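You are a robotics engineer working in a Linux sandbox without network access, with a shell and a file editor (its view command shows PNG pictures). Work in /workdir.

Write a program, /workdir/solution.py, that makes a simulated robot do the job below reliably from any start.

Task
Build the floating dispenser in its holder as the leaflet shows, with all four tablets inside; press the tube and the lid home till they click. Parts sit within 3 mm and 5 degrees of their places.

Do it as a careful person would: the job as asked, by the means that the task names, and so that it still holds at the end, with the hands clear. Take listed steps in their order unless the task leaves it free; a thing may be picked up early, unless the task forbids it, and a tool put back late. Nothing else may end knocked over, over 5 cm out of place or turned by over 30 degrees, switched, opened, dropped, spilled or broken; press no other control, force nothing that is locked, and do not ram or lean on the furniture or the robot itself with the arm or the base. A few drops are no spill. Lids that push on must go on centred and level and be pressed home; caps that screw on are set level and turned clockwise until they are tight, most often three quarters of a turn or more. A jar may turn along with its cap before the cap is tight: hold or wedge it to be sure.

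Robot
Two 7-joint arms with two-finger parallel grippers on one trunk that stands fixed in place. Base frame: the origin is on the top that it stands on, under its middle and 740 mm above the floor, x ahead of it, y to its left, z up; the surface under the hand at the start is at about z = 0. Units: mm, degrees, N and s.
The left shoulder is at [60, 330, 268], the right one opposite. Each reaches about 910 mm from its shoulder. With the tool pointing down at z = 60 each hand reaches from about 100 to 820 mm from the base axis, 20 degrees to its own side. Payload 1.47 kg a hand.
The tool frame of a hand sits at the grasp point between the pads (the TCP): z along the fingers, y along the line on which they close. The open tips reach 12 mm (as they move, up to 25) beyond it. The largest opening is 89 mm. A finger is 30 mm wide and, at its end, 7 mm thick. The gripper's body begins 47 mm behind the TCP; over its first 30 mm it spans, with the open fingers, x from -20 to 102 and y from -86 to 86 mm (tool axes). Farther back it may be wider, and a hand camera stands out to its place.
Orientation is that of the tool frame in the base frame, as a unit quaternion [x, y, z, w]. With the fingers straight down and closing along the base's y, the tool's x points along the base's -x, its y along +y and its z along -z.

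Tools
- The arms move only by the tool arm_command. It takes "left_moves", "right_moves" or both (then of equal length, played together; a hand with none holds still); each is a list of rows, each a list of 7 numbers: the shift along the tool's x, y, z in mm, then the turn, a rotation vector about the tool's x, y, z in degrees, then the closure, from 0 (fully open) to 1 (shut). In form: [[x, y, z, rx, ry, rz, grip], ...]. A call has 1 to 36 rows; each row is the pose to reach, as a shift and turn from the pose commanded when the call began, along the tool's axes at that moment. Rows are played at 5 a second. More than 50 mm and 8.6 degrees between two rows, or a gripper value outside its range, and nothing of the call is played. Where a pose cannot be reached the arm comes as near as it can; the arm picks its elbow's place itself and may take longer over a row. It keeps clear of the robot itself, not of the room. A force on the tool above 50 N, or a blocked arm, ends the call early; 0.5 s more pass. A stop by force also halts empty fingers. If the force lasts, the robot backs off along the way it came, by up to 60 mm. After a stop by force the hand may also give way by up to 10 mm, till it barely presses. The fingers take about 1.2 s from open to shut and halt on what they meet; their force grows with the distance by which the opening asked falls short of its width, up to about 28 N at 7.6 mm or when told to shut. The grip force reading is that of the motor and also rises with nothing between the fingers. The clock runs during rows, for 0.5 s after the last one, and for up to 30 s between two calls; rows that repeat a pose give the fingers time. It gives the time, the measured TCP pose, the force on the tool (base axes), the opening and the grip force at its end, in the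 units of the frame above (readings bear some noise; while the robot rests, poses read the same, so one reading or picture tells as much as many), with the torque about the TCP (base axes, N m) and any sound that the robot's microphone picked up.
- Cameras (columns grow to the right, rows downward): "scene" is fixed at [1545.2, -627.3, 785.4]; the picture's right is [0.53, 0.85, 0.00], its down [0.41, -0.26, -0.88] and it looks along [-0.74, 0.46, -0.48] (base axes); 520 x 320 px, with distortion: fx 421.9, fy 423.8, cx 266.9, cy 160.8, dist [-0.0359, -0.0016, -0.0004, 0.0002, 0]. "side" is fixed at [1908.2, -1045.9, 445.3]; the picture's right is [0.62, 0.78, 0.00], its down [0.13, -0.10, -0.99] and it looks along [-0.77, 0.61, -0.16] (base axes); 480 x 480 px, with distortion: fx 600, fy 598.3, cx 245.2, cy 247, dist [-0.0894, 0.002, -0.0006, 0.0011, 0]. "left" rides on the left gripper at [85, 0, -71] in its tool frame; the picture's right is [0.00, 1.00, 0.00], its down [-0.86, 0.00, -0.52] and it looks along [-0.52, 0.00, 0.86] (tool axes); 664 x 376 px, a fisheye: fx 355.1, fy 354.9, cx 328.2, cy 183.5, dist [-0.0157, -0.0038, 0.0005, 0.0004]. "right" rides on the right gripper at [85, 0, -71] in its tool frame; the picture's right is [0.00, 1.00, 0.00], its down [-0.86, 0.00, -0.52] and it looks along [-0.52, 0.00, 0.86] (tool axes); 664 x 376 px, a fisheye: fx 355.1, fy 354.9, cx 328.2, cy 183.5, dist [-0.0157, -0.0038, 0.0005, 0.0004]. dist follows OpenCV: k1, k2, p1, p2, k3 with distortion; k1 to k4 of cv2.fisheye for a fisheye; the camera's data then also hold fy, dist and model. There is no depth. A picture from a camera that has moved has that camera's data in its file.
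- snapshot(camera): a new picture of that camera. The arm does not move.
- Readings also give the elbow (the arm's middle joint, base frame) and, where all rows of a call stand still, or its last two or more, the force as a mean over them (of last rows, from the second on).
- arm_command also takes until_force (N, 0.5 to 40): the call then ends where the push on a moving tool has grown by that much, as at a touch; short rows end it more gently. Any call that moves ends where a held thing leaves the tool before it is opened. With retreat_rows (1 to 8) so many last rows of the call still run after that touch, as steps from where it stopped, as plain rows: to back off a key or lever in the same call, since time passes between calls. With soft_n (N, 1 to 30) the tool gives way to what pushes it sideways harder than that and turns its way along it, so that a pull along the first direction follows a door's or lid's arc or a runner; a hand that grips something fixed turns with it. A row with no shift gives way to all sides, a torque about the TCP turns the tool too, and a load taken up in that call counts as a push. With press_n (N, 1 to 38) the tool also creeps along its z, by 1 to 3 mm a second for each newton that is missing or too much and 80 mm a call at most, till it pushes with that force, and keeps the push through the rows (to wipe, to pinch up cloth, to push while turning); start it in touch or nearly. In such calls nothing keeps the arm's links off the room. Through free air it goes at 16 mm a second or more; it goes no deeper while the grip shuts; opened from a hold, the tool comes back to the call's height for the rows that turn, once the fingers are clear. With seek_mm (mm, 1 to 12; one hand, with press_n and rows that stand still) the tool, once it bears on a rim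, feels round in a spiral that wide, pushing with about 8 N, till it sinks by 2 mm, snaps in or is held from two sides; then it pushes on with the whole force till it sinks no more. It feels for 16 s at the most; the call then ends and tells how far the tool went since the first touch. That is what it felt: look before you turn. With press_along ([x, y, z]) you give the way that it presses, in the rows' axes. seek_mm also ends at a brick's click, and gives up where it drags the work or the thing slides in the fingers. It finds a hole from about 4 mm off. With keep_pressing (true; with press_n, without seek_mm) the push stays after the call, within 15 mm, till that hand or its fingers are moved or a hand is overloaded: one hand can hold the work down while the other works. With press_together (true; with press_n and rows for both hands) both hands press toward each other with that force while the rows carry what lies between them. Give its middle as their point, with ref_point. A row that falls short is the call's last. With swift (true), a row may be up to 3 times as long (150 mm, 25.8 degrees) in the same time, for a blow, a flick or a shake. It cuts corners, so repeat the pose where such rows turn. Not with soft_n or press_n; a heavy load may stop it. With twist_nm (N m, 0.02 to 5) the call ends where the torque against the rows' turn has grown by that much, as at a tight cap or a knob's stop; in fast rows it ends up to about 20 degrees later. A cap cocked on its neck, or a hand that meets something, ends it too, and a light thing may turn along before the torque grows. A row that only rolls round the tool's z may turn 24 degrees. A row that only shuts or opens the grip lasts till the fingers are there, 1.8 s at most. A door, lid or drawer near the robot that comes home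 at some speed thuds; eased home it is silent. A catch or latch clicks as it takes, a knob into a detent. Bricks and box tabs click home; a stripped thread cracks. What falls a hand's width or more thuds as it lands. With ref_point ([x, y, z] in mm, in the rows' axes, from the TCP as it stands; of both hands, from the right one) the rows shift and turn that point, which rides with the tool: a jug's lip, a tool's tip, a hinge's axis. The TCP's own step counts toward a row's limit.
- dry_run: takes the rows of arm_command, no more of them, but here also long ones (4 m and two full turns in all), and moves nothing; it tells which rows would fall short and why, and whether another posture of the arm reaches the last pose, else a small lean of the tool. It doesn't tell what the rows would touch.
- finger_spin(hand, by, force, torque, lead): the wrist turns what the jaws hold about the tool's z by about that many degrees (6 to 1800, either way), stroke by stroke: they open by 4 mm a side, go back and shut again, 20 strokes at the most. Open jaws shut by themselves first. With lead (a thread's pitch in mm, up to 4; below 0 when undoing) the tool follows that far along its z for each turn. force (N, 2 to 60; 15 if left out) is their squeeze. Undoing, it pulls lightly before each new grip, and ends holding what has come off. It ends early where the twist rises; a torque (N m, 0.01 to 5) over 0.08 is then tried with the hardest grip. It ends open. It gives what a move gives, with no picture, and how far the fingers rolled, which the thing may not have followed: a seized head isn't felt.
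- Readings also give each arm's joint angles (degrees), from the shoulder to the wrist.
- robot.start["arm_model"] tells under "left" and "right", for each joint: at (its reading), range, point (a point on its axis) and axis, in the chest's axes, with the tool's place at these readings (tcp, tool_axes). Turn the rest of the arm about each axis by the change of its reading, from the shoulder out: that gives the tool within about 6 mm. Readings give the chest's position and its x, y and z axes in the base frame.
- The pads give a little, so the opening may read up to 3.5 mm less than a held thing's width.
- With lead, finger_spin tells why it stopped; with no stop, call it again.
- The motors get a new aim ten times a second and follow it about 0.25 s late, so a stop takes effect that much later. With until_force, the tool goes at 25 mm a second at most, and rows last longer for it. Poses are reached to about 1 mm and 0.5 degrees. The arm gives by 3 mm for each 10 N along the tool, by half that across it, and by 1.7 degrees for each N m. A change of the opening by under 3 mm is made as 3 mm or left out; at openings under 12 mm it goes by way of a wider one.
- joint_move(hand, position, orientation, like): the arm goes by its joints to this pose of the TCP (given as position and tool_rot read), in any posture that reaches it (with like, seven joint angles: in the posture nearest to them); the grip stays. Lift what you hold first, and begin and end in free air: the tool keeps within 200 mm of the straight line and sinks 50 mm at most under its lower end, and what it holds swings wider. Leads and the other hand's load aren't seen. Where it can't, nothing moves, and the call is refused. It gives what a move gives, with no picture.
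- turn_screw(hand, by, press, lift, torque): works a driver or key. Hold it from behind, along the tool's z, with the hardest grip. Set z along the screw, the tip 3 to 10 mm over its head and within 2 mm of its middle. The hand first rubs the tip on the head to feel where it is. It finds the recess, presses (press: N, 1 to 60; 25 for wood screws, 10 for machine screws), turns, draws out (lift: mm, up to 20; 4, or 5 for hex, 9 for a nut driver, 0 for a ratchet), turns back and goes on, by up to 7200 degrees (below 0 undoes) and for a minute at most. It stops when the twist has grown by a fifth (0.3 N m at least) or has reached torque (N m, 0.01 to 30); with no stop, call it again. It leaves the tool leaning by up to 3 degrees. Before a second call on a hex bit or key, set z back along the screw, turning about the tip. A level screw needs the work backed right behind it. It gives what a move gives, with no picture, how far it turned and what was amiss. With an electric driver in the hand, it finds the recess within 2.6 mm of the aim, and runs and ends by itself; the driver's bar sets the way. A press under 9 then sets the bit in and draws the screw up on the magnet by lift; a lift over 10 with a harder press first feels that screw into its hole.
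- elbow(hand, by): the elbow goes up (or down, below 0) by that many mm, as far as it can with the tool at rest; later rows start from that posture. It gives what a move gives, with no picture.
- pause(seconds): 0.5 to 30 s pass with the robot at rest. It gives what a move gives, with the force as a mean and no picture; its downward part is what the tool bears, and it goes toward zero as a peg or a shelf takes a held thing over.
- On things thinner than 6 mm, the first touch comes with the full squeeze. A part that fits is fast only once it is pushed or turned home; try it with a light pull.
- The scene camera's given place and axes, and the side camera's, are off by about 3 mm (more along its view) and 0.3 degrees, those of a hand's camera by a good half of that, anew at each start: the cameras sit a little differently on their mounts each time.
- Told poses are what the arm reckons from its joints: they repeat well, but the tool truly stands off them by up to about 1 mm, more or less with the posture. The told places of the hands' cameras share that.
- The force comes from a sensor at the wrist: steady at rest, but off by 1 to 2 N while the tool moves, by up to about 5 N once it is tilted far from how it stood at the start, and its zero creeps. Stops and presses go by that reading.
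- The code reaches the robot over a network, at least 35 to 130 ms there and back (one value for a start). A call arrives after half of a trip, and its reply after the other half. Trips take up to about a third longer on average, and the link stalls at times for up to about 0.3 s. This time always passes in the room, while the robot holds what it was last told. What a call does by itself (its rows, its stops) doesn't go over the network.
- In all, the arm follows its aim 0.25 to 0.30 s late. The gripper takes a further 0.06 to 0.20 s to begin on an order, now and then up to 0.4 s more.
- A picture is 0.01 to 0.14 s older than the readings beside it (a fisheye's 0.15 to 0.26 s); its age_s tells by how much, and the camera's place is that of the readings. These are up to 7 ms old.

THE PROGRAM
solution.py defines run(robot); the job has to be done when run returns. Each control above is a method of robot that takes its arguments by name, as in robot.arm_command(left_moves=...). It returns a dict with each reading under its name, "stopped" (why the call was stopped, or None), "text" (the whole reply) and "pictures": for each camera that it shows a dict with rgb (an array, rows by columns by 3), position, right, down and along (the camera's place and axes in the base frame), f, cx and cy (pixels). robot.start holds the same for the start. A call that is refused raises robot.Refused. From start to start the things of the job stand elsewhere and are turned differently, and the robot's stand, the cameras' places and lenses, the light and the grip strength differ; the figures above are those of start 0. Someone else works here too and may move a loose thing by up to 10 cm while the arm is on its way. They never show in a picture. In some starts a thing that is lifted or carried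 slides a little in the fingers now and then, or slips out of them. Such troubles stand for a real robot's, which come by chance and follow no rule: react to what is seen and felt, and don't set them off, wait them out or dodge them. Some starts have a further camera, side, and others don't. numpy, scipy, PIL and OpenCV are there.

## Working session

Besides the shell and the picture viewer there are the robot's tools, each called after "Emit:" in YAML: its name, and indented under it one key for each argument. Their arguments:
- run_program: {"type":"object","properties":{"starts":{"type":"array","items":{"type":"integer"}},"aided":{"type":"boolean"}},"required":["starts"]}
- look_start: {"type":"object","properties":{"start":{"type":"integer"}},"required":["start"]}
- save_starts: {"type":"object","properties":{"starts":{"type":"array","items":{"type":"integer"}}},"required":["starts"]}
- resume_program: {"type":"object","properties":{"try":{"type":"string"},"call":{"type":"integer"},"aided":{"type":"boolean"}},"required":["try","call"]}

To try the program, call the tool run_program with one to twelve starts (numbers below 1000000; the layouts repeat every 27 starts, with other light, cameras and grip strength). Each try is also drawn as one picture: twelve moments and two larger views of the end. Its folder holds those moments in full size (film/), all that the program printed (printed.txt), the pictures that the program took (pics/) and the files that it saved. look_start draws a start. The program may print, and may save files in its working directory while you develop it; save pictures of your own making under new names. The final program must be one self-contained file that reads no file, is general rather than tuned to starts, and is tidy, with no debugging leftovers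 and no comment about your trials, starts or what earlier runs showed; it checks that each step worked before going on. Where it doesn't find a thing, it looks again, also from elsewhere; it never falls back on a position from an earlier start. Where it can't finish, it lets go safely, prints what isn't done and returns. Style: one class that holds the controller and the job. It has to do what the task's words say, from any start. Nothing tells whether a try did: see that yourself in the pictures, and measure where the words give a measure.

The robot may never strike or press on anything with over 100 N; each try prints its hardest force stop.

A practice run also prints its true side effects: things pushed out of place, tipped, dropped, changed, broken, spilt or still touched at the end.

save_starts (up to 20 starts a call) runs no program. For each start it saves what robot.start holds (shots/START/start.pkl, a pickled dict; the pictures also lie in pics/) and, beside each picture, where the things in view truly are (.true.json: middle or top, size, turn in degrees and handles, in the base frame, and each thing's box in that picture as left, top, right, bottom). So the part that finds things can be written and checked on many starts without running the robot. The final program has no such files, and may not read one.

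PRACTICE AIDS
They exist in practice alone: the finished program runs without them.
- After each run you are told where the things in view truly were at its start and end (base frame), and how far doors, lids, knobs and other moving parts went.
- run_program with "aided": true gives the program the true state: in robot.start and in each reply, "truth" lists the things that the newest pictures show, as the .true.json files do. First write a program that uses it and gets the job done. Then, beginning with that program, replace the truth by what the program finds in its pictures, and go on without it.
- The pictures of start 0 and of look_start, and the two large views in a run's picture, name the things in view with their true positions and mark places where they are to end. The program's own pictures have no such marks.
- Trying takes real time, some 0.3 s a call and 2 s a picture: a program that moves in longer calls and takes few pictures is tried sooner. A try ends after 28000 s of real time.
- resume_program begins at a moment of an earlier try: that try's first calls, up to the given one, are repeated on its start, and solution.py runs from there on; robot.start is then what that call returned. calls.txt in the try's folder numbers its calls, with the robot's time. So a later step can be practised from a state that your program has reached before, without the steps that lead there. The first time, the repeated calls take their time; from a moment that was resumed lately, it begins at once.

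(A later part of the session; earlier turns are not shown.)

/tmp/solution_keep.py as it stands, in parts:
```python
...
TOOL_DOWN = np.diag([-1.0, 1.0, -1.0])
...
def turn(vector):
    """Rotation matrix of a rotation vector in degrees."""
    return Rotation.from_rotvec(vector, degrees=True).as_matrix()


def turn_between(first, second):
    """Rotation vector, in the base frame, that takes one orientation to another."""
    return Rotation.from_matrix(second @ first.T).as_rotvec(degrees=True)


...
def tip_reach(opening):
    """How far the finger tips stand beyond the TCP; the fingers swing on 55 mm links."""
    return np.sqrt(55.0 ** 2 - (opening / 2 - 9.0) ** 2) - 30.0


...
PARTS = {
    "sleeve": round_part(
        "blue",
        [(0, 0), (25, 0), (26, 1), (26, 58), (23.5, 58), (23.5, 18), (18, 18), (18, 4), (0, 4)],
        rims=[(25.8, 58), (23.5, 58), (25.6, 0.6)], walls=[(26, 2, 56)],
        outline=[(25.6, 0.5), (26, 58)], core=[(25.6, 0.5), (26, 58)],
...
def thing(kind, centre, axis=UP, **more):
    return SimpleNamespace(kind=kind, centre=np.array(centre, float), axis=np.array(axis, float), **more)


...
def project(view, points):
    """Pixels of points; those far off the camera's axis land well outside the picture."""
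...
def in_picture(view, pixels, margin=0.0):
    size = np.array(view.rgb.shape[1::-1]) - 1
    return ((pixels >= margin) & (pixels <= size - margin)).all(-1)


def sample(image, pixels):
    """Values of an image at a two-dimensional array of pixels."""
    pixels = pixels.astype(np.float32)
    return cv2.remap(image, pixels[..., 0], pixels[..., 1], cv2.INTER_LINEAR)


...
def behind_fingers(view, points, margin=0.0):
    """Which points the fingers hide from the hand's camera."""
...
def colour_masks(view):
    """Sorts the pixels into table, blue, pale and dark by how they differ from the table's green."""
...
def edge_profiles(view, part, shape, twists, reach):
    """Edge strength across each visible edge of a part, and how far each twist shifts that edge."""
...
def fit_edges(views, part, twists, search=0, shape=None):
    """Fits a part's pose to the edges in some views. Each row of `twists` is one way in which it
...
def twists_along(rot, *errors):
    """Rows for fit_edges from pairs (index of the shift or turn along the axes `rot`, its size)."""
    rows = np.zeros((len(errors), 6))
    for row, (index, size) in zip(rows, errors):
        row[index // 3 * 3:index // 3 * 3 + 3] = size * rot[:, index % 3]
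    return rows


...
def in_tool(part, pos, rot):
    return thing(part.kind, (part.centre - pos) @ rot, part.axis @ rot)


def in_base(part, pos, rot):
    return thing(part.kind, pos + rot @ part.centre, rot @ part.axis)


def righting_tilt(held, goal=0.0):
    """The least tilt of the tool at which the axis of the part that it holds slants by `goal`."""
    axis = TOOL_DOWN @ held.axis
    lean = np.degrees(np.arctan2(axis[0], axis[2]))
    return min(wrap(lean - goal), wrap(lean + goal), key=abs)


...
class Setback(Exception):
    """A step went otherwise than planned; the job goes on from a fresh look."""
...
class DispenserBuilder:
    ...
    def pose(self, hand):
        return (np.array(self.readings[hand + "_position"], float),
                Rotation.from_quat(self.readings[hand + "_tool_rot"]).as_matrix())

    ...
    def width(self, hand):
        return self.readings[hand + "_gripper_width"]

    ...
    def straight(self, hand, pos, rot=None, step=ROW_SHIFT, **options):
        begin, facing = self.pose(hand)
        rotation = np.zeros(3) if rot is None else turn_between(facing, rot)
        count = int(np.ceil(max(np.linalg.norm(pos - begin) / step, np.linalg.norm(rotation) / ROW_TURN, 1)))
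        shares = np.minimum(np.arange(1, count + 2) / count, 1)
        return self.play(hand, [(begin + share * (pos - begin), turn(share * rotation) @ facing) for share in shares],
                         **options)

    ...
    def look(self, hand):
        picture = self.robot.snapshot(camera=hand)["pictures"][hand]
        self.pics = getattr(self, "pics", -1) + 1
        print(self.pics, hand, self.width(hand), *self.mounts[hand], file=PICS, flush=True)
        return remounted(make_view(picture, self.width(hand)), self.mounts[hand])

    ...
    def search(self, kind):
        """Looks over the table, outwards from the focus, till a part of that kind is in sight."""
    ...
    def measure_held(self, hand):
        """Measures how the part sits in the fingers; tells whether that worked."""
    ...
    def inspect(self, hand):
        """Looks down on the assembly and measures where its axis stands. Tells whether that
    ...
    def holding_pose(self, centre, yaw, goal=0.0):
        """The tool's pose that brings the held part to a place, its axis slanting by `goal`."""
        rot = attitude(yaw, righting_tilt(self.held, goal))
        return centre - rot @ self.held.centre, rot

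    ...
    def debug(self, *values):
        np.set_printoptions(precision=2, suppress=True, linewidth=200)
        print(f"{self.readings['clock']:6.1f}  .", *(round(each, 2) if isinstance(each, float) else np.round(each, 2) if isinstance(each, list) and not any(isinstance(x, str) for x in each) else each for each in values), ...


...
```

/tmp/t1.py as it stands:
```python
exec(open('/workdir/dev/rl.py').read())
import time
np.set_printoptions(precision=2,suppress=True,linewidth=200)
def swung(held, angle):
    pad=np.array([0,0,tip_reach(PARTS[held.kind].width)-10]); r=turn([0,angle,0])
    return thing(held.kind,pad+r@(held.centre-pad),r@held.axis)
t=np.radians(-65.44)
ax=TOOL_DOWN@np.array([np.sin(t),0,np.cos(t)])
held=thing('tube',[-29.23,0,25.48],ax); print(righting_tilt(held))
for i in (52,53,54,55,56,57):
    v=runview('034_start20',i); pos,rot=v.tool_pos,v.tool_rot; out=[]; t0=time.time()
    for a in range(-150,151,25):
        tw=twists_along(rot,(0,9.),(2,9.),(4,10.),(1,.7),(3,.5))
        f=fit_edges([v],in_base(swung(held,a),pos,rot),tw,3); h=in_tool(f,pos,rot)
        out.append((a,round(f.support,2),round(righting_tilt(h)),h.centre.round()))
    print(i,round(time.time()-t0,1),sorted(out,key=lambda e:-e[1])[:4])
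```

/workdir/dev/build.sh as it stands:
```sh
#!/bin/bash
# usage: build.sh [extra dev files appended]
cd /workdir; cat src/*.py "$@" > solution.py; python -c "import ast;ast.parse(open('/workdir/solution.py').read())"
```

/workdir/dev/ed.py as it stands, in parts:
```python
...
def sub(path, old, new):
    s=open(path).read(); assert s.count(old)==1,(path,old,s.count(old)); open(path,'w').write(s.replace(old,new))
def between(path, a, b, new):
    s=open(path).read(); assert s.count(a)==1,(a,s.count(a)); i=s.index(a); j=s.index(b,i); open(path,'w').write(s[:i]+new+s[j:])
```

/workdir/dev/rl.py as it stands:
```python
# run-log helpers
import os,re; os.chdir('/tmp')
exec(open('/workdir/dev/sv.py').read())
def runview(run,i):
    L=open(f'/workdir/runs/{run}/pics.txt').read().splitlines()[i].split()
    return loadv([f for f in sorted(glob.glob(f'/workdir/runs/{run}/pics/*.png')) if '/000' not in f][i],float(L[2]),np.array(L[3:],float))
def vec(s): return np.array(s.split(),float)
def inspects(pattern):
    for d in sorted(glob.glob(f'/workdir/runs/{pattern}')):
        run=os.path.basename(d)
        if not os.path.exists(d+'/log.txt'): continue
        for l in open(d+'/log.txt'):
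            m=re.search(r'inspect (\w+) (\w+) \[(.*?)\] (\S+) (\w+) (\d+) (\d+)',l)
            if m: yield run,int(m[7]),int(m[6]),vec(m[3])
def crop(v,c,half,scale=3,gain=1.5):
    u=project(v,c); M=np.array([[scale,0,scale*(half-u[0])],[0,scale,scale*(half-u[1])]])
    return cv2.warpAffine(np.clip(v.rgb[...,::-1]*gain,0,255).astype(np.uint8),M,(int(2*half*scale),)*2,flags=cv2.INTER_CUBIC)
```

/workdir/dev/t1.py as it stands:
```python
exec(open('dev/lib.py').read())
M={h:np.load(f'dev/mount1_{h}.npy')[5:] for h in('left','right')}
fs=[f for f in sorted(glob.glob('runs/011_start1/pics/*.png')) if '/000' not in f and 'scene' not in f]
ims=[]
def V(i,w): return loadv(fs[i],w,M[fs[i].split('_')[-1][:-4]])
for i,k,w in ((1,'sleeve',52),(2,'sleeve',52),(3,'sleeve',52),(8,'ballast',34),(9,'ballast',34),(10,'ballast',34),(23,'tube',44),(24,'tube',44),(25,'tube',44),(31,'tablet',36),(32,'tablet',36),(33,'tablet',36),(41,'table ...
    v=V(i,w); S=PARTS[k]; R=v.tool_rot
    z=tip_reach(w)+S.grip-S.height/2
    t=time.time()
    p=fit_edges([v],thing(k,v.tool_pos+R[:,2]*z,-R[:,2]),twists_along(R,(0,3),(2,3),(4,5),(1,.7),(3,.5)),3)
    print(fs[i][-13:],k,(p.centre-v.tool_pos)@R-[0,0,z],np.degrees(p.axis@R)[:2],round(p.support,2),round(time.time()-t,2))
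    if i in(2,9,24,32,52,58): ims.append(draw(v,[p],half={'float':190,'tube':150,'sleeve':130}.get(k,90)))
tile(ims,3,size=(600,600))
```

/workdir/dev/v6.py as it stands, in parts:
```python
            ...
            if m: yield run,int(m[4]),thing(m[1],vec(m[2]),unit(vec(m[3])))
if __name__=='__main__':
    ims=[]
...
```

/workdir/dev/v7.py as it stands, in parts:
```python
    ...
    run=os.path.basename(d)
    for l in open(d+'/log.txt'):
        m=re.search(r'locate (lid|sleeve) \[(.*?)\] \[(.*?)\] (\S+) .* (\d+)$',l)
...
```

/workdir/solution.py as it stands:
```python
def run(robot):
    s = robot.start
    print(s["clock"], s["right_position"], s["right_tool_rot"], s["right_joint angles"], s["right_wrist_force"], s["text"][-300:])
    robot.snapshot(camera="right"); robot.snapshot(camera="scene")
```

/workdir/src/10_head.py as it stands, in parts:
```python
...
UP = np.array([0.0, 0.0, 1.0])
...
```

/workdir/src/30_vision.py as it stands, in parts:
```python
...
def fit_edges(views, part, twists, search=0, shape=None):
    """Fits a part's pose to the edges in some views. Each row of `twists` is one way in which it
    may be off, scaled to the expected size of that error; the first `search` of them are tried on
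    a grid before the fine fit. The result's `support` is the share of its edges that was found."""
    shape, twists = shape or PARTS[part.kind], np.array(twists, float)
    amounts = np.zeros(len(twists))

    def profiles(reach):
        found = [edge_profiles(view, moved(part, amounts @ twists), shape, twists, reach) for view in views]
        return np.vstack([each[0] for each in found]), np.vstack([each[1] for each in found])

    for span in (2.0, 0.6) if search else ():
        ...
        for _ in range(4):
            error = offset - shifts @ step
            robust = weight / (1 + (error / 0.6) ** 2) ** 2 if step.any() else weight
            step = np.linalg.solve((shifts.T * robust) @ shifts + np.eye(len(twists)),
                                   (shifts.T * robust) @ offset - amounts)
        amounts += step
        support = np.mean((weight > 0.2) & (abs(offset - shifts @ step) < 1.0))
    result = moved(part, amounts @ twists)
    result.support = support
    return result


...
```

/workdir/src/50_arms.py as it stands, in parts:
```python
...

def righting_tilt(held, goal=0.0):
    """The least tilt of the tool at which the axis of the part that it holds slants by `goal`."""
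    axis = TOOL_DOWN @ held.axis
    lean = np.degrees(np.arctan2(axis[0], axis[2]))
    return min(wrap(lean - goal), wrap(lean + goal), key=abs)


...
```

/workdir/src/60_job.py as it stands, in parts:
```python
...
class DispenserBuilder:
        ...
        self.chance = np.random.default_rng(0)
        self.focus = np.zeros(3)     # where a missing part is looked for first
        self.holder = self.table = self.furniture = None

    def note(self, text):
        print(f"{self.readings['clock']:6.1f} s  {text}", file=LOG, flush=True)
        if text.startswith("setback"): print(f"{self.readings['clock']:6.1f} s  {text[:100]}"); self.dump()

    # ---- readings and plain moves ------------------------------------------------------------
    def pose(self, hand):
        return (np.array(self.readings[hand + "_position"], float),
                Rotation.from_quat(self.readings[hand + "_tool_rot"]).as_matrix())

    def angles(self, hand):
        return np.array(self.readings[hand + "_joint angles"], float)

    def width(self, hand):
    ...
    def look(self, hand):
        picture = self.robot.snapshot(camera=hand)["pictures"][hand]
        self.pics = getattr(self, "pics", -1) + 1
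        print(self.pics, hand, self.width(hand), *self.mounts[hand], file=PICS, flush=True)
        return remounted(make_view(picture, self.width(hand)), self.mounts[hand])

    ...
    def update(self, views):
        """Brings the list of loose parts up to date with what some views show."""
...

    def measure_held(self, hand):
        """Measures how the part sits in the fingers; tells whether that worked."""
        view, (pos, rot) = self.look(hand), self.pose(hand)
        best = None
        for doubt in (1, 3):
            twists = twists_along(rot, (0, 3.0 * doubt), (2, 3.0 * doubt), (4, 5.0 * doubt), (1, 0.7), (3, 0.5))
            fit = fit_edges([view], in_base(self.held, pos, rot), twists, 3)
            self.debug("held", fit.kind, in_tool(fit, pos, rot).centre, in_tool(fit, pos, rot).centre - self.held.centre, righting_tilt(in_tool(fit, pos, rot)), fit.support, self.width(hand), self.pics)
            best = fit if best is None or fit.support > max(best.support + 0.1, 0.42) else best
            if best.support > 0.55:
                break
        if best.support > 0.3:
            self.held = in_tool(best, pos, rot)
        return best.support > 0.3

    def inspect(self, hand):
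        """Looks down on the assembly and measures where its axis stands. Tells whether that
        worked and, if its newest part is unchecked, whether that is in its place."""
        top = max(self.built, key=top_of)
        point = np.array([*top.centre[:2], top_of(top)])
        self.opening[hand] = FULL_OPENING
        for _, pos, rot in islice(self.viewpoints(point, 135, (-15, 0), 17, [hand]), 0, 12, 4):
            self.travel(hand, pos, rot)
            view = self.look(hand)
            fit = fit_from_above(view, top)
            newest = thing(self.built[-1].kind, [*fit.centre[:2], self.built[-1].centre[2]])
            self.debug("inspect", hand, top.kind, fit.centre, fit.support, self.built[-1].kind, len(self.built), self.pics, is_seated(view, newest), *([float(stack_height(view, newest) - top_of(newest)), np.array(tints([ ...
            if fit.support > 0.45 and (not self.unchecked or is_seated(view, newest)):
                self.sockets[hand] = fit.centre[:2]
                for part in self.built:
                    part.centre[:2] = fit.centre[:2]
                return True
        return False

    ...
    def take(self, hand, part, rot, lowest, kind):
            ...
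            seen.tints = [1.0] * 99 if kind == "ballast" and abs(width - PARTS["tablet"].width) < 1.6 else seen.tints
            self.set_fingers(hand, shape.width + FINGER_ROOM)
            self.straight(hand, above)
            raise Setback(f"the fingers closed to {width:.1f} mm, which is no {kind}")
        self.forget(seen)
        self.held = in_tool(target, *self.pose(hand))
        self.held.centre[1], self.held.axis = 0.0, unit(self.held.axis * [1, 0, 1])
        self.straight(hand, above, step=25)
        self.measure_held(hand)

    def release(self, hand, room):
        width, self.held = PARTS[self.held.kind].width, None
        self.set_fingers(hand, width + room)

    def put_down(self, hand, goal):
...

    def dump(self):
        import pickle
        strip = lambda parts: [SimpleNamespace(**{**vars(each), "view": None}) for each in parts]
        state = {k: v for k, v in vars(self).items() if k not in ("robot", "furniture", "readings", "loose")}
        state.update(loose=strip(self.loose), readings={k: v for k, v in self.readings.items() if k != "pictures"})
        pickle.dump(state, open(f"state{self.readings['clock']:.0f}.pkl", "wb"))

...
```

Emit:
resume_program:
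  try: "034_start20"
  call: 202

```text
start 20: the program ran to its end; ended at 318 s after 2 calls; force stops 0; side effects: fd tube is still touched; picture: runs/037_start20/film.png
truly, at the start (base frame, mm): flow sleeve middle [720.0, 122.0, 29.0], turned -130.0 degrees; ballast weight middle [624.0, -202.0, 7.0], turned 125.0 degrees; biofilm tablet middle [435.0, -203.0, 8.0], turned -99.0 degrees; biofilm tablet middle [313.0, -36.0, 8.0], turned -7.0 degrees; biofilm tablet middle [205.0, 34.0, 8.0], turned 73.0 degrees; biofilm tablet middle [212.0, 190.0, 8.0], turned -82.0 degrees; float middle [674.0, -63.0, 19.0], turned 116.0 degrees; tablet tube middle [505.0, 199.0, 27.0], turned 154.0 degrees; dispenser lid middle [297.0, -133.0, 9.0], turned -131.0 degrees; leaflet middle [475.0, -354.0, 133.0], turned 180.0 degrees
truly, at the end (base frame, mm): flow sleeve middle [450.0, -29.0, 41.0], turned -118.0 degrees; ballast weight middle [450.0, -29.0, 23.0], turned 152.0 degrees; biofilm tablet middle [435.0, -203.0, 8.0], turned -99.0 degrees; biofilm tablet middle [313.0, -36.0, 8.0], turned -7.0 degrees; biofilm tablet middle [205.0, 34.0, 8.0], turned 73.0 degrees; biofilm tablet middle [212.0, 190.0, 8.0], turned -82.0 degrees; float middle [674.0, -63.0, 19.0], turned 116.0 degrees; tablet tube middle [417.0, 181.0, 109.0], turned 117.0 degrees; dispenser lid middle [297.0, -133.0, 9.0], turned -131.0 degrees
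318.1 [423.7, 164.3, 174.0] [0.59, 0.788, -0.105, 0.14] [58.1, 45.0, 2.4, 60.1, -16.1, 89.3, -44.1] [0.1, 0.1, -0.6] r_width: 43.6
right_grasp_force: 27.3
right_joint angles: [58.1, 45.0, 2.4, 60.1, -16.1, 89.3, -44.1]
right_elbow: [187.0, -121.9, 438.0]
right joints allow a turn about the tool's z of: [240.0, -140.0]
chest position: [0.1, 0.1, 267.8]
chest axes: [[1.0, 0.0, 0.0], [0.0, 1.0, 0.0], [0.0, 0.0, 1.0]]
```

```bash
cd /workdir; cp /tmp/solution_keep.py solution.py; cat > /tmp/t3.py <<'EOF'
exec(open('/tmp/t1.py').read().split('for i in (52')[0])
def fill(v,f):
    shape=PARTS[f.kind]
    pts=f.centre+np.linspace(-.45,.45,40)[:,None]*shape.height*f.axis
    px=project(v,pts); ok=in_picture(v,px,1)&~behind_fingers(v,pts,1.0)
    if ok.sum()<3: return 0.
    return 1-float(sample(colour_masks(v)['table'].astype(np.float32),px[None])[0][ok].mean())
def count(v,f):
    return len(edge_profiles(v,f,PARTS[f.kind],np.eye(6)[:1],1)[0])
def wide(v,held):
    pos,rot=v.tool_pos,v.tool_rot; out=[]
    for a in range(-150,151,15):
      for s in (-18,0):
        tw=twists_along(rot,(0,7.),(2,7.),(4,6.),(1,.7),(3,.5))
        g=swung(held,a); g.centre=g.centre+s*g.axis
        f=fit_edges([v],in_base(g,pos,rot),tw,3); h=in_tool(f,pos,rot)
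        out.append((a,s,round(float(f.support),2),count(v,f),round(fill(v,f),2),round(righting_tilt(h)),h.centre.round()))
    out.sort(key=lambda e:-e[2]); res=[]
    for o in out:
        if all(abs(o[5]-r[5])>15 for r in res): res.append(o)
    return res[:3]
if __name__=='__main__' or True:
  for i in (52,53,54,55,56,57):
    v=runview('034_start20',i); t0=time.time(); r=wide(v,held); print(i,round(time.time()-t0,1),r)
  n=0
  for d in sorted(glob.glob('/workdir/runs/033_start*')):
    run=os.path.basename(d); seen=0
    for l in open(d+'/log.txt'):
        m=re.search(r'held (tube) \[(.*?)\] \[.*?\] (\S+) (\S+) \S+ (\d+)',l)
        if m and seen<3:
            seen+=1
            if seen==1: continue
            t=np.radians(float(m[3])); h=thing(m[1],vec(m[2]),TOOL_DOWN@np.array([np.sin(t),0,np.cos(t)]))
            print(run,m[3],m[4],[r[2:6] for r in wide(runview(run,int(m[5])),swung(h,7))])
EOF
python /tmp/t3.py
```

```text
-65.44
52 1.9 [(15, 0, 0.64, 157, 1.0, -64, array([-29.,   0.,  25.])), (-90, -18, 0.55, 38, 1.0, -149, array([ -6.,  -0., -40.])), (30, -18, 0.5, 72, 1.0, -40, array([-17.,   0.,  47.]))]
53 1.9 [(105, -18, 0.6, 175, 1.0, 47, array([38., -0., 55.])), (-45, 0, 0.5, 109, 0.61, -122, array([-16.,  -0.,  14.])), (-75, 0, 0.45, 69, 0.63, -141, array([-10.,   0.,   0.]))]
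54 1.9 [(105, -18, 0.62, 178, 1.0, 47, array([38., -0., 55.])), (-75, -18, 0.39, 95, 0.4, -127, array([-19.,   0., -36.])), (-135, 0, 0.31, 64, 0.0, 159, array([ -2.,   0., -32.]))]
55 1.9 [(120, -18, 0.62, 177, 1.0, 48, array([39., -0., 55.])), (-45, 0, 0.55, 105, 0.63, -124, array([-16.,  -0.,  12.])), (-135, 0, 0.33, 60, 0.0, 158, array([ -0.,   0., -35.]))]
56 1.8 [(120, -18, 0.7, 211, 1.0, 43, array([35.,  0., 59.])), (-90, -18, 0.56, 25, 0.0, -160, array([-40.,   0., -46.])), (-90, 0, 0.53, 69, 0.63, -143, array([-9.,  0.,  0.]))]
57 1.8 [(90, -18, 0.68, 246, 1.0, 38, array([32.,  0., 60.])), (-75, 0, 0.4, 83, 0.61, -147, array([-11.,   0.,  -3.])), (-75, -18, 0.33, 95, 0.36, -127, array([-21.,  -0., -33.]))]
033_start158 34.59 0.79 [(0.8, 221, 0.88, 35), (0.46, 149, 1.0, -110), (0.41, 115, 1.0, -176)]
033_start158 -0.09 0.74 [(0.74, 194, 1.0, 0), (0.4, 87, 1.0, -35), (0.36, 142, 1.0, -68)]
033_start159 -56.41 0.6 [(0.76, 160, 0.85, -64), (0.62, 72, 1.0, -36), (0.46, 37, 0.88, -145)]
033_start159 0.07 0.72 [(0.71, 191, 1.0, 0), (0.38, 61, 1.0, 146), (0.37, 123, 1.0, -98)]
033_start160 75.57 0.65 [(0.64, 160, 0.81, 75), (0.48, 89, 1.0, -42), (0.43, 53, 1.0, -176)]
033_start160 -0.12 0.75 [(0.75, 199, 1.0, 0), (0.43, 69, 1.0, 147), (0.42, 83, 1.0, -123)]
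033_start161 -53.19 0.79 [(0.78, 98, 1.0, -53), (0.52, 119, 0.85, -32), (0.5, 101, 0.92, 170)]
033_start161 -56.55 0.61 [(1.0, 75, 0.68, -37), (0.61, 118, 1.0, -57), (0.52, 132, 0.85, 152)]
033_start163 44.54 0.72 [(0.72, 173, 0.88, 45), (0.47, 111, 0.73, -112), (0.4, 24, 0.79, -158)]
033_start163 1.26 0.59 [(0.65, 187, 1.0, 1), (0.4, 126, 1.0, -95), (0.38, 127, 1.0, -70)]
033_start164 53.77 0.73 [(0.71, 174, 1.0, 54), (0.47, 32, 1.0, -152), (0.39, 107, 1.0, -34)]
033_start164 -0.1 0.75 [(0.76, 171, 0.85, 0), (0.43, 58, 1.0, 146), (0.38, 60, 1.0, -153)]
033_start165 -94.71 0.79 [(0.75, 154, 1.0, -95), (0.47, 66, 1.0, -139), (0.44, 72, 1.0, -43)]
033_start165 -50.0 0.76 [(0.76, 72, 1.0, -45), (0.54, 24, 1.0, -142), (0.48, 126, 1.0, -68)]
033_start166 -56.24 0.61 [(0.91, 102, 1.0, -53), (0.89, 78, 0.78, -37), (0.55, 131, 0.87, 152)]
033_start166 1.16 0.52 [(0.73, 241, 1.0, 1), (0.5, 72, 1.0, -37), (0.37, 161, 0.92, -116)]
033_start167 64.64 0.74 [(0.74, 149, 0.85, 65), (0.43, 100, 1.0, -129), (0.36, 139, 1.0, -89)]
033_start167 -0.14 0.72 [(0.72, 169, 1.0, 0), (0.45, 67, 1.0, 146), (0.4, 106, 1.0, -99)]
033_start168 -65.11 0.84 [(0.82, 160, 0.89, -65), (0.61, 77, 0.33, -48), (0.47, 138, 0.89, 151)]
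033_start168 0.11 0.68 [(0.75, 191, 0.98, 0), (0.42, 12, 0.97, -142), (0.38, 116, 0.99, -98)]
033_start169 -56.9 0.55 [(0.59, 157, 0.85, -64), (0.53, 72, 1.0, -36), (0.51, 45, 0.86, -134)]
033_start169 -62.97 0.58 [(0.72, 159, 0.87, -64), (0.56, 72, 0.5, -48), (0.52, 134, 0.88, 155)]
033_start170 -74.45 0.67 [(0.71, 154, 0.88, -75), (0.39, 165, 0.9, -27), (0.38, 72, 1.0, -43)]
033_start170 0.01 0.74 [(0.74, 191, 1.0, 0), (0.45, 71, 1.0, 147), (0.43, 176, 1.0, -31)]
```

```bash
cd /workdir; cat > /tmp/e1.py <<'EOF'
exec(open('/workdir/dev/ed.py').read())
sub(V,'''grid before the fine fit. The result's `support` is the share of its edges that was found."""''','''grid before the fine fit. The result's `support` is the share that was found of its `edges` in sight."""''')
sub(V,'''    result.support = support
''','''    result.support, result.edges = support, len(strength)
''')
sub(A,'''def righting_tilt(''','''def swung(held, angle, slide):
    """A held part after it has swung between the finger pads and slid along its axis."""
    pad, rot = np.array([0.0, 0.0, tip_reach(PARTS[held.kind].width) - 10]), turn([0, angle, 0])
    return thing(held.kind, pad + rot @ (held.centre - slide * held.axis - pad), rot @ held.axis)


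def righting_tilt(''')
between(J,'''    def measure_held(self, hand):''','''    def inspect(self, hand):''','''    def measure_held(self, hand):
        """Measures how the part sits in the fingers; tells whether that worked."""
        view, (pos, rot) = self.look(hand), self.pose(hand)

        def fitted(guess, doubt):
            twists = twists_along(rot, (0, 3.0 * doubt), (2, 3.0 * doubt), (4, 5.0 * doubt), (1, 0.7), (3, 0.5))
            return fit_edges([view], in_base(guess, pos, rot), twists, 3)

        best = fitted(self.held, 1)
        if best.support < 0.55:
            wider = fitted(self.held, 3)
            best = wider if wider.support > max(best.support + 0.1, 0.42) else best
        if best.support < 0.4 and best.kind == "tube":
            guesses = [swung(self.held, angle, slide) for angle in range(-150, 151, 15) for slide in (0, 18)]
            widest = max((fitted(guess, 2) for guess in guesses), key=lambda each: (each.support - 0.3) * each.edges)
            best = widest if widest.support > 0.5 and widest.edges > 100 else best
        self.debug("held", best.kind, in_tool(best, pos, rot).centre, in_tool(best, pos, rot).centre - self.held.centre, righting_tilt(in_tool(best, pos, rot)), best.support, self.width(hand), self.pics)
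        if best.support > 0.3:
            self.held = in_tool(best, pos, rot)
        return best.support > 0.3

''')
sub(J,'''        self.measure_held(hand)
        pos, rot = self.holding_pose(*place, goal)
        self.straight(hand, pos + UP * (LIFT - 10), rot)
''','''        self.measure_held(hand)
        pos, rot = self.holding_pose(*place, goal)
        if np.linalg.norm(turn_between(self.pose(hand)[1], rot)) > 25:
            raise Setback(f"the {self.held.kind} has swung in the fingers")
        self.straight(hand, pos + UP * (LIFT - 10), rot)
''')
EOF
python /tmp/e1.py; cat dev/ed.py; cat dev/resume.py; for r in runs/034_start*; do echo $r; grep -E "dropped|setback|is in" $r/log.txt | cut -c1-90 | tail -7; done
```

```text
P,V,F,A,J=['/workdir/src/%s.py'%n for n in ('20_parts','30_vision','40_finding','50_arms','60_job')]; H='/workdir/src/10_head.py'
def sub(path, old, new):
    s=open(path).read(); assert s.count(old)==1,(path,old,s.count(old)); open(path,'w').write(s.replace(old,new))
def between(path, a, b, new):
    s=open(path).read(); assert s.count(a)==1,(a,s.count(a)); i=s.index(a); j=s.index(b,i); open(path,'w').write(s[:i]+new+s[j:])


def run(robot):
    import pickle
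    S = pickle.load(open(STATE, "rb"))
    robot.start.setdefault("arm_model", None)
    b = DispenserBuilder.__new__(DispenserBuilder)
    vars(b).update(S)
    b.robot, b.readings, b.pics = robot, robot.start, -1
    b.furniture = furniture(b.holder, *S["debug_room"])
    b.survey = lambda: None
    b.setbacks, b.slack = 2, 0.0
    if globals().get("ONLY_PARK"):
        try:
            b.recover()
            print("parked", b.pose("left")[0], b.angles("left"), b.pose("right")[0], b.angles("right"))
        except Exception as e:
            print("failed", repr(e), b.angles("left"), b.angles("right"))
        return
    b.run()
runs/034_start1
 641.9 s  setback: the tablet slipped out of the fingers
 669.9 s  the tablet is in
 714.7  . dropped float 13.45 12
 717.7 s  setback: the float slipped out of the fingers
 726.5 s  setback: the float is not seen in its place
 745.3 s  setback: the float is not where or as it was seen
 827.0 s  setback: the float is not where or as it was seen
runs/034_start17
 178.2 s  setback: the sleeve is not where or as it was seen
 288.9 s  the sleeve is in
 305.3  . dropped ballast 11.26 25
 308.1 s  setback: the ballast slipped out of the fingers
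 316.6 s  setback: the ballast is not seen in its place
 380.9 s  setback: the ballast did not come to hand
 427.2 s  setback: the ballast did not come to hand
runs/034_start19
  70.2  . dropped sleeve 50.17 0
  73.5 s  setback: the sleeve slipped out of the fingers
  83.3 s  setback: the sleeve is not seen in its place
  99.6 s  setback: the sleeve can't be taken where it is
 102.4 s  setback: the sleeve can't be taken where it is
runs/034_start20
 279.1 s  setback: the tube slipped out of the fingers
 287.6 s  setback: the tube is not seen in its place
 327.8 s  setback: the tube did not come down on the table
 337.1 s  setback: the tube did not come down on the table
 346.1 s  setback: the tube did not come down on the table
 368.7 s  setback: the tube did not come down on the table
 381.7 s  setback: the tube did not come down on the table
runs/034_start22
  76.8  . dropped sleeve 18.42 0
  79.9 s  setback: the sleeve slipped out of the fingers
  92.5 s  setback: the sleeve is not seen in its place
 245.6 s  setback: the left hand has no good view of the holder
 266.2 s  setback: the sleeve is not where or as it was seen
 372.5 s  setback: no sleeve is on the table
runs/034_start5
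  74.3  . dropped sleeve 28.98 25
  77.6 s  setback: the sleeve slipped out of the fingers
  89.1 s  setback: the sleeve is not seen in its place
 113.7 s  setback: the sleeve can't be taken where it is
 117.0 s  setback: the sleeve can't be taken where it is
runs/034_start7
  68.3  . dropped sleeve 52.06 12
  71.7 s  setback: the sleeve slipped out of the fingers
  83.2 s  setback: the sleeve is not seen in its place
 109.5 s  setback: the sleeve is not where or as it was seen
 124.7 s  setback: the sleeve is not where or as it was seen
runs/034_start8
  76.4  . dropped sleeve 35.72 25
  79.5 s  setback: the sleeve slipped out of the fingers
  92.5 s  setback: the sleeve is not seen in its place
 212.7 s  setback: no sleeve is on the table
 231.2 s  setback: the sleeve is not seen in its place
```

```bash
cd /workdir; ls runs/034_start20/*.pkl; echo 'STATE="/workdir/runs/034_start20/state328.pkl"' > /tmp/cfg2.py; bash dev/build.sh /tmp/cfg2.py dev/resume.py
```

```text
runs/034_start20/state145.pkl
runs/034_start20/state168.pkl
runs/034_start20/state182.pkl
runs/034_start20/state279.pkl
runs/034_start20/state288.pkl
runs/034_start20/state328.pkl
runs/034_start20/state337.pkl
runs/034_start20/state346.pkl
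runs/034_start20/state369.pkl
runs/034_start20/state382.pkl
runs/034_start20/state79.pkl
runs/034_start20/state89.pkl
```

Emit:
resume_program:
  try: "034_start20"
  call: 207

```text
start 20: the program crashed; ended at 346 s after 8 calls; force stops 0; side effects: fd tube is still touched; picture: runs/038_start20/film.png
truly, at the start (base frame, mm): flow sleeve middle [720.0, 122.0, 29.0], turned -130.0 degrees; ballast weight middle [624.0, -202.0, 7.0], turned 125.0 degrees; biofilm tablet middle [435.0, -203.0, 8.0], turned -99.0 degrees; biofilm tablet middle [313.0, -36.0, 8.0], turned -7.0 degrees; biofilm tablet middle [205.0, 34.0, 8.0], turned 73.0 degrees; biofilm tablet middle [212.0, 190.0, 8.0], turned -82.0 degrees; float middle [674.0, -63.0, 19.0], turned 116.0 degrees; tablet tube middle [505.0, 199.0, 27.0], turned 154.0 degrees; dispenser lid middle [297.0, -133.0, 9.0], turned -131.0 degrees; leaflet middle [475.0, -354.0, 133.0], turned 180.0 degrees
truly, at the end (base frame, mm): flow sleeve middle [450.0, -29.0, 41.0], turned -118.0 degrees; biofilm tablet middle [435.0, -203.0, 8.0], turned -99.0 degrees; biofilm tablet middle [313.0, -36.0, 8.0], turned -7.0 degrees; biofilm tablet middle [205.0, 34.0, 8.0], turned 73.0 degrees; biofilm tablet middle [212.0, 190.0, 8.0], turned -82.0 degrees; float middle [674.0, -63.0, 19.0], turned 116.0 degrees; tablet tube middle [625.0, -192.0, 187.0], turned 137.0 degrees; dispenser lid middle [297.0, -133.0, 9.0], turned -131.0 degrees; leaflet middle [475.0, -354.0, 133.0], turned 180.0 degrees
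 346.2 s  setback: the tube has swung in the fingers
Traceback (most recent call last):
  File "solution.py", line 1882, in run
    self.advance()
    ~~~~~~~~~~~~^^
  File "solution.py", line 1866, in advance
    self.recover()
    ~~~~~~~~~~~~^^
  File "solution.py", line 1839, in recover
    self.put_down(hand, self.resting_slant(hand))
    ~~~~~~~~~~~~~^^^^^^^^^^^^^^^^^^^^^^^^^^^^^^^^
  File "solution.py", line 1631, in put_down
    raise Setback(f"the {self.held.kind} has swung in the fingers")
<run_path>.Setback: the tube has swung in the fingers

During handling of the above exception, another exception occurred:

Traceback (most recent call last):
  File "solution.py", line 1933, in run
    b.run()
    ~~~~~^^
  File "solution.py", line 1884, in run
    self.note(f"setback: {setback}")
    ~~~~~~~~~^^^^^^^^^^^^^^^^^^^^^^^
  File "solution.py", line 1053, in note
    if text.startswith("setback"): print(f"{self.readings['clock']:6.1f} s  {text[:100]}"); self.dump()
                                                                                            ~~~~~~~~~^^
  File "solution.py", line 1901, in dump
    pickle.dump(state, open(f"state{self.readings['clock']:.0f}.pkl", "wb"))
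    ~~~~~~~~~~~^^^^^^^^^^^^^^^^^^^^^^^^^^^^^^^^^^^^^^^^^^^^^^^^^^^^^^^^^^^^^
AttributeError: Can't get local object 'run.<locals>.<lambda>'
```

```bash
cd /workdir; cat > /tmp/e2.py <<'EOF'
exec(open('/workdir/dev/ed.py').read())
between(J,'''    def note(self, text):''','''    # ---- readings and plain moves''','''    def note(self, text):
        print(f"{self.readings['clock']:6.1f} s  {text}")

''')
sub(J,'''        self.pics = getattr(self, "pics", -1) + 1
        print(self.pics, hand, self.width(hand), *self.mounts[hand], file=PICS, flush=True)
''','''        self.debug_picture(hand)
''')
between(J,'''
    def dump(self):''','''def run(robot):''','''

''')
EOF
python /tmp/e2.py; tail -12 src/60_job.py
cat > dev/debug.py <<'EOF'


LOG, PICS = open("log.txt", "w"), open("pics.txt", "w")


def _note(self, text):
    print(f"{self.readings['clock']:6.1f} s  {text}", file=LOG, flush=True)
    if text.startswith("setback"):
        print(f"{self.readings['clock']:6.1f} s  {text[:100]}")
        self.dump()


def _picture(self, hand):
    self.pics = getattr(self, "pics", -1) + 1
    print(self.pics, hand, self.width(hand), *self.mounts[hand], file=PICS, flush=True)


def _dump(self):
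    import pickle
    strip = lambda parts: [SimpleNamespace(**{**vars(each), "view": None}) for each in parts]
    state = {k: v for k, v in vars(self).items() if k not in ("robot", "furniture", "readings", "loose", "survey")}
    state.update(loose=strip(self.loose), readings={k: v for k, v in self.readings.items() if k != "pictures"})
    pickle.dump(state, open(f"state{self.readings['clock']:.0f}.pkl", "wb"))


def _debug(self, *values):
    np.set_printoptions(precision=2, suppress=True, linewidth=200)
    print(f"{self.readings['clock']:6.1f}  .", *(round(each, 2) if isinstance(each, float) else np.round(each, 2) if isinstance(each, list) and not any(isinstance(x, str) for x in each) else each for each in values), file=LOG, flush=True)


DispenserBuilder.note, DispenserBuilder.debug_picture, DispenserBuilder.dump, DispenserBuilder.debug = _note, _picture, _dump, _debug
EOF
cat > dev/build.sh <<'EOF'
#!/bin/bash
# usage: build.sh [extra dev files appended]   -> logging build;   build.sh final -> tidy build
cd /workdir
if [ "$1" = final ]; then cat src/*.py | grep -v 'self\.debug' > solution.py; else cat src/*.py dev/debug.py "$@" > solution.py; fi
python -c "import ast;ast.parse(open('/workdir/solution.py').read())"
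EOF
cat dev/lib.py | head -20; head -30 dev/mock.py; python -m pyflakes --version; python -m pycodestyle --version; bash dev/build.sh /tmp/cfg2.py dev/resume.py
```

```text
                    if self.setbacks > MOST_SETBACKS:
                        raise
        except (Setback, self.robot.Refused) as setback:
            print(f"Stopped: {setback}.")
        undone = [f"the {kind} is not in" for kind in BUILD_ORDER[len(self.built) - bool(self.unchecked):]]
        undone += [f"the {kind} did not click" for kind in self.silent]
        self.let_go()
        print("Not done: " + "; ".join(undone) + "." if undone else "Done: the dispenser is built.")


def run(robot):
    DispenserBuilder(robot).run()
import glob,json,sys,os,pickle,time
for _f in sorted(glob.glob('/workdir/src/*.py')): exec(compile(open(_f).read(),_f,'exec'))
np.set_printoptions(precision=2,suppress=True,linewidth=200)
def loadv(png,opening=None,mount=None):
    p=json.load(open(png[:-4]+'.json')); p['rgb']=cv2.imread(png)[...,::-1]
    v=make_view(p,opening); return v if mount is None else remounted(v,mount)
def draw(v,parts,half=None,scale=3,gain=1.5,shape=None):
    im=cv2.resize(np.clip(v.rgb[...,::-1]*gain,0,255).astype(np.uint8),None,fx=scale,fy=scale,interpolation=cv2.INTER_CUBIC)
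    for p in parts:
        P,_=visible_edges(shape or PARTS[p.kind],p.centre,p.axis,v.pos); P=P[~behind_fingers(v,P,.3)]
        for u in (project(v,P)+.5)*scale-.5: cv2.circle(im,(int(round(u[0])),int(round(u[1]))),1,(0,0,255),-1)
    if half:
        u=np.clip((project(v,parts[0].centre)*scale).astype(int),0,[im.shape[1],im.shape[0]]); h=int(half*scale); im=cv2.copyMakeBorder(im,h,h,h,h,0)[u[1]:u[1]+2*h,u[0]:u[0]+2*h]
    return im
def tile(ims,cols,out='/workdir/dev/a.png',size=None):
    if size: ims=[cv2.resize(i,size,interpolation=cv2.INTER_AREA) for i in ims]
    ims=list(ims)+[0*ims[0]]*(-len(ims)%cols)
    cv2.imwrite(out,np.vstack([np.hstack(ims[i:i+cols]) for i in range(0,len(ims),cols)]))
# offline planner check: kinematics + true places, no vision
import os; os.chdir('/tmp')
exec(open('/workdir/dev/sv.py').read())
ROOMS=pickle.load(open('/workdir/dev/rooms.pkl','rb'))
class Robot:
    class Refused(Exception): pass
    def __init__(s,n):
        s.start=start(n%27); s.st=dict(s.start); s.ch={h:arm_chain(s.start['arm_model'][h],s.start) for h in HANDS}; s.rows=0; s.calls=0; s.jm=0
    def reply(s,h,pos,rot,q):
        s.st=dict(s.st); s.st.update({h+'_position':pos.tolist(),h+'_tool_rot':Rotation.from_matrix(rot).as_quat().tolist(),h+'_joint angles':q.tolist(),'stopped':None,'text':''}); s.calls+=1; return s.st
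    def arm_command(s,**k):
        h='left' if 'left_moves' in k else 'right'; p=np.array(s.st[h+'_position']); R=Rotation.from_quat(s.st[h+'_tool_rot']).as_matrix(); q=np.array(s.st[h+'_joint angles'],float); last=np.zeros(7)
        for r in np.array(k[h+'_moves']):
            assert np.linalg.norm(r[:3]-last[:3])<=50 and np.linalg.norm(turn_between(turn(last[3:6]),turn(r[3:6])))<=8.6,(r,last)
            last=r; P,Q=p+R@r[:3],R@turn(r[3:6]); q2=follow(s.ch[h],q,P,Q)
            if q2 is None: print('   UNREACH',h,P,q)
            else: q=q2
            s.st['clock']+=.2
        s.st['clock']+=.6; s.st[h+'_gripper_width']=89*(1-r[6]) if r[6]<1 else s.w
        st=s.reply(h,P,Q,q)
        if 'press_n' in k: st['text']='heard: snap'
        return st
    def joint_move(s,hand,position,orientation,like):
        s.jm+=1; s.st['clock']+=2
        return s.reply(hand,np.array(position),Rotation.from_quat(orientation).as_matrix(),np.array(like))
class Mock(DispenserBuilder):
    def survey(s):
        H,L,W=ROOMS[s.n]; s.holder=H; s.furniture=furniture(H,L,W)
        f=f'/tmp/table{s.n}.npy'
        if not os.path.exists(f): np.save(f,cv2.convexHull(GROUND[ground_maps(survey(s.n)[:4])['table']>0].astype(np.float32)))
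python3.13: No module named pyflakes
python3.13: No module named pycodestyle
```

Emit:
resume_program:
  try: "034_start20"
  call: 207

```text
start 20: the program ran to its end; ended at 567 s after 164 calls; force stops 0; side effects: none; picture: runs/039_start20/film.png
truly, at the start (base frame, mm): flow sleeve middle [720.0, 122.0, 29.0], turned -130.0 degrees; ballast weight middle [624.0, -202.0, 7.0], turned 125.0 degrees; biofilm tablet middle [435.0, -203.0, 8.0], turned -99.0 degrees; biofilm tablet middle [313.0, -36.0, 8.0], turned -7.0 degrees; biofilm tablet middle [205.0, 34.0, 8.0], turned 73.0 degrees; biofilm tablet middle [212.0, 190.0, 8.0], turned -82.0 degrees; float middle [674.0, -63.0, 19.0], turned 116.0 degrees; tablet tube middle [505.0, 199.0, 27.0], turned 154.0 degrees; dispenser lid middle [297.0, -133.0, 9.0], turned -131.0 degrees; leaflet middle [475.0, -354.0, 133.0], turned 180.0 degrees
truly, at the end (base frame, mm): flow sleeve middle [450.0, -29.0, 41.0], turned -118.0 degrees; biofilm tablet middle [449.0, -28.0, 58.0], turned -69.0 degrees; biofilm tablet middle [449.0, -29.0, 42.0], turned -15.0 degrees; biofilm tablet middle [452.0, -30.0, 90.0], turned -113.0 degrees; float middle [450.0, -29.0, 123.0], turned 131.0 degrees; tablet tube middle [450.0, -29.0, 93.0], turned 0.0 degrees; dispenser lid middle [450.0, -29.0, 151.0], turned -131.0 degrees; leaflet middle [475.0, -354.0, 133.0], turned 180.0 degrees
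 346.0 s  setback: the tube has swung in the fingers
Done: the dispenser is built.
```

```bash
cd /workdir; cat > /tmp/t4.py <<'EOF'
import glob,re,os,numpy as np
rows=[]
for d in sorted(glob.glob('/workdir/runs/0*_start*')):
    n=int(os.path.basename(d)[:3])
    if not os.path.exists(d+'/log.txt') or n in (34,): continue
    H=None; last=None; txt=open(d+'/log.txt').read()
    if 'dropped' in txt: continue
    for l in txt.splitlines():
        m=re.search(r'holder at \[(.*?)\]',l)
        if m: H=np.array(m[1].split(),float)
        m=re.search(r'^\s*(\S+)\s+\. grip (\w+)',l)
        if m: last=(float(m[1]),m[2])
        m=re.search(r'^\s*(\S+)\s+\. slip .*\[(.*?)\]',l)
        if m and H is not None and last:
            p=np.array(m[2].split(),float); rows.append((round(np.linalg.norm(p[:2]-H)),round(p[2]),last[1],round(float(m[1])-last[0],1),os.path.basename(d)))
for r in sorted(rows): print(*r)
EOF
python /tmp/t4.py
```

```text
6 216 tablet 4.6 027_start145
22 220 tablet 5.2 033_start168
38 121 sleeve 2.9 023_start131
72 214 lid 4.5 027_start139
107 106 tablet 1.1 022_start120
111 234 float 4.6 027_start140
118 105 ballast 1.8 031_start149
119 103 ballast 1.5 033_start165
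120 217 tablet 4.1 027_start137
121 106 lid 1.5 023_start126
144 105 tablet 1.2 027_start135
147 217 tablet 4.2 033_start168
166 216 tablet 3.1 022_start114
178 168 tablet 3.3 022_start122
193 122 sleeve 2.6 023_start124
195 133 sleeve 1.8 018_start6
199 105 tablet 1.1 033_start168
213 158 sleeve 6.3 025_start125
223 105 tube 3.5 033_start161
261 155 lid 8.8 025_start120
269 106 tube 1.9 031_start154
277 105 tablet 1.5 031_start154
306 112 ballast 3.0 033_start166
350 105 float 1.6 033_start161
355 106 float 1.6 023_start134
368 105 ballast 1.3 033_start166
```

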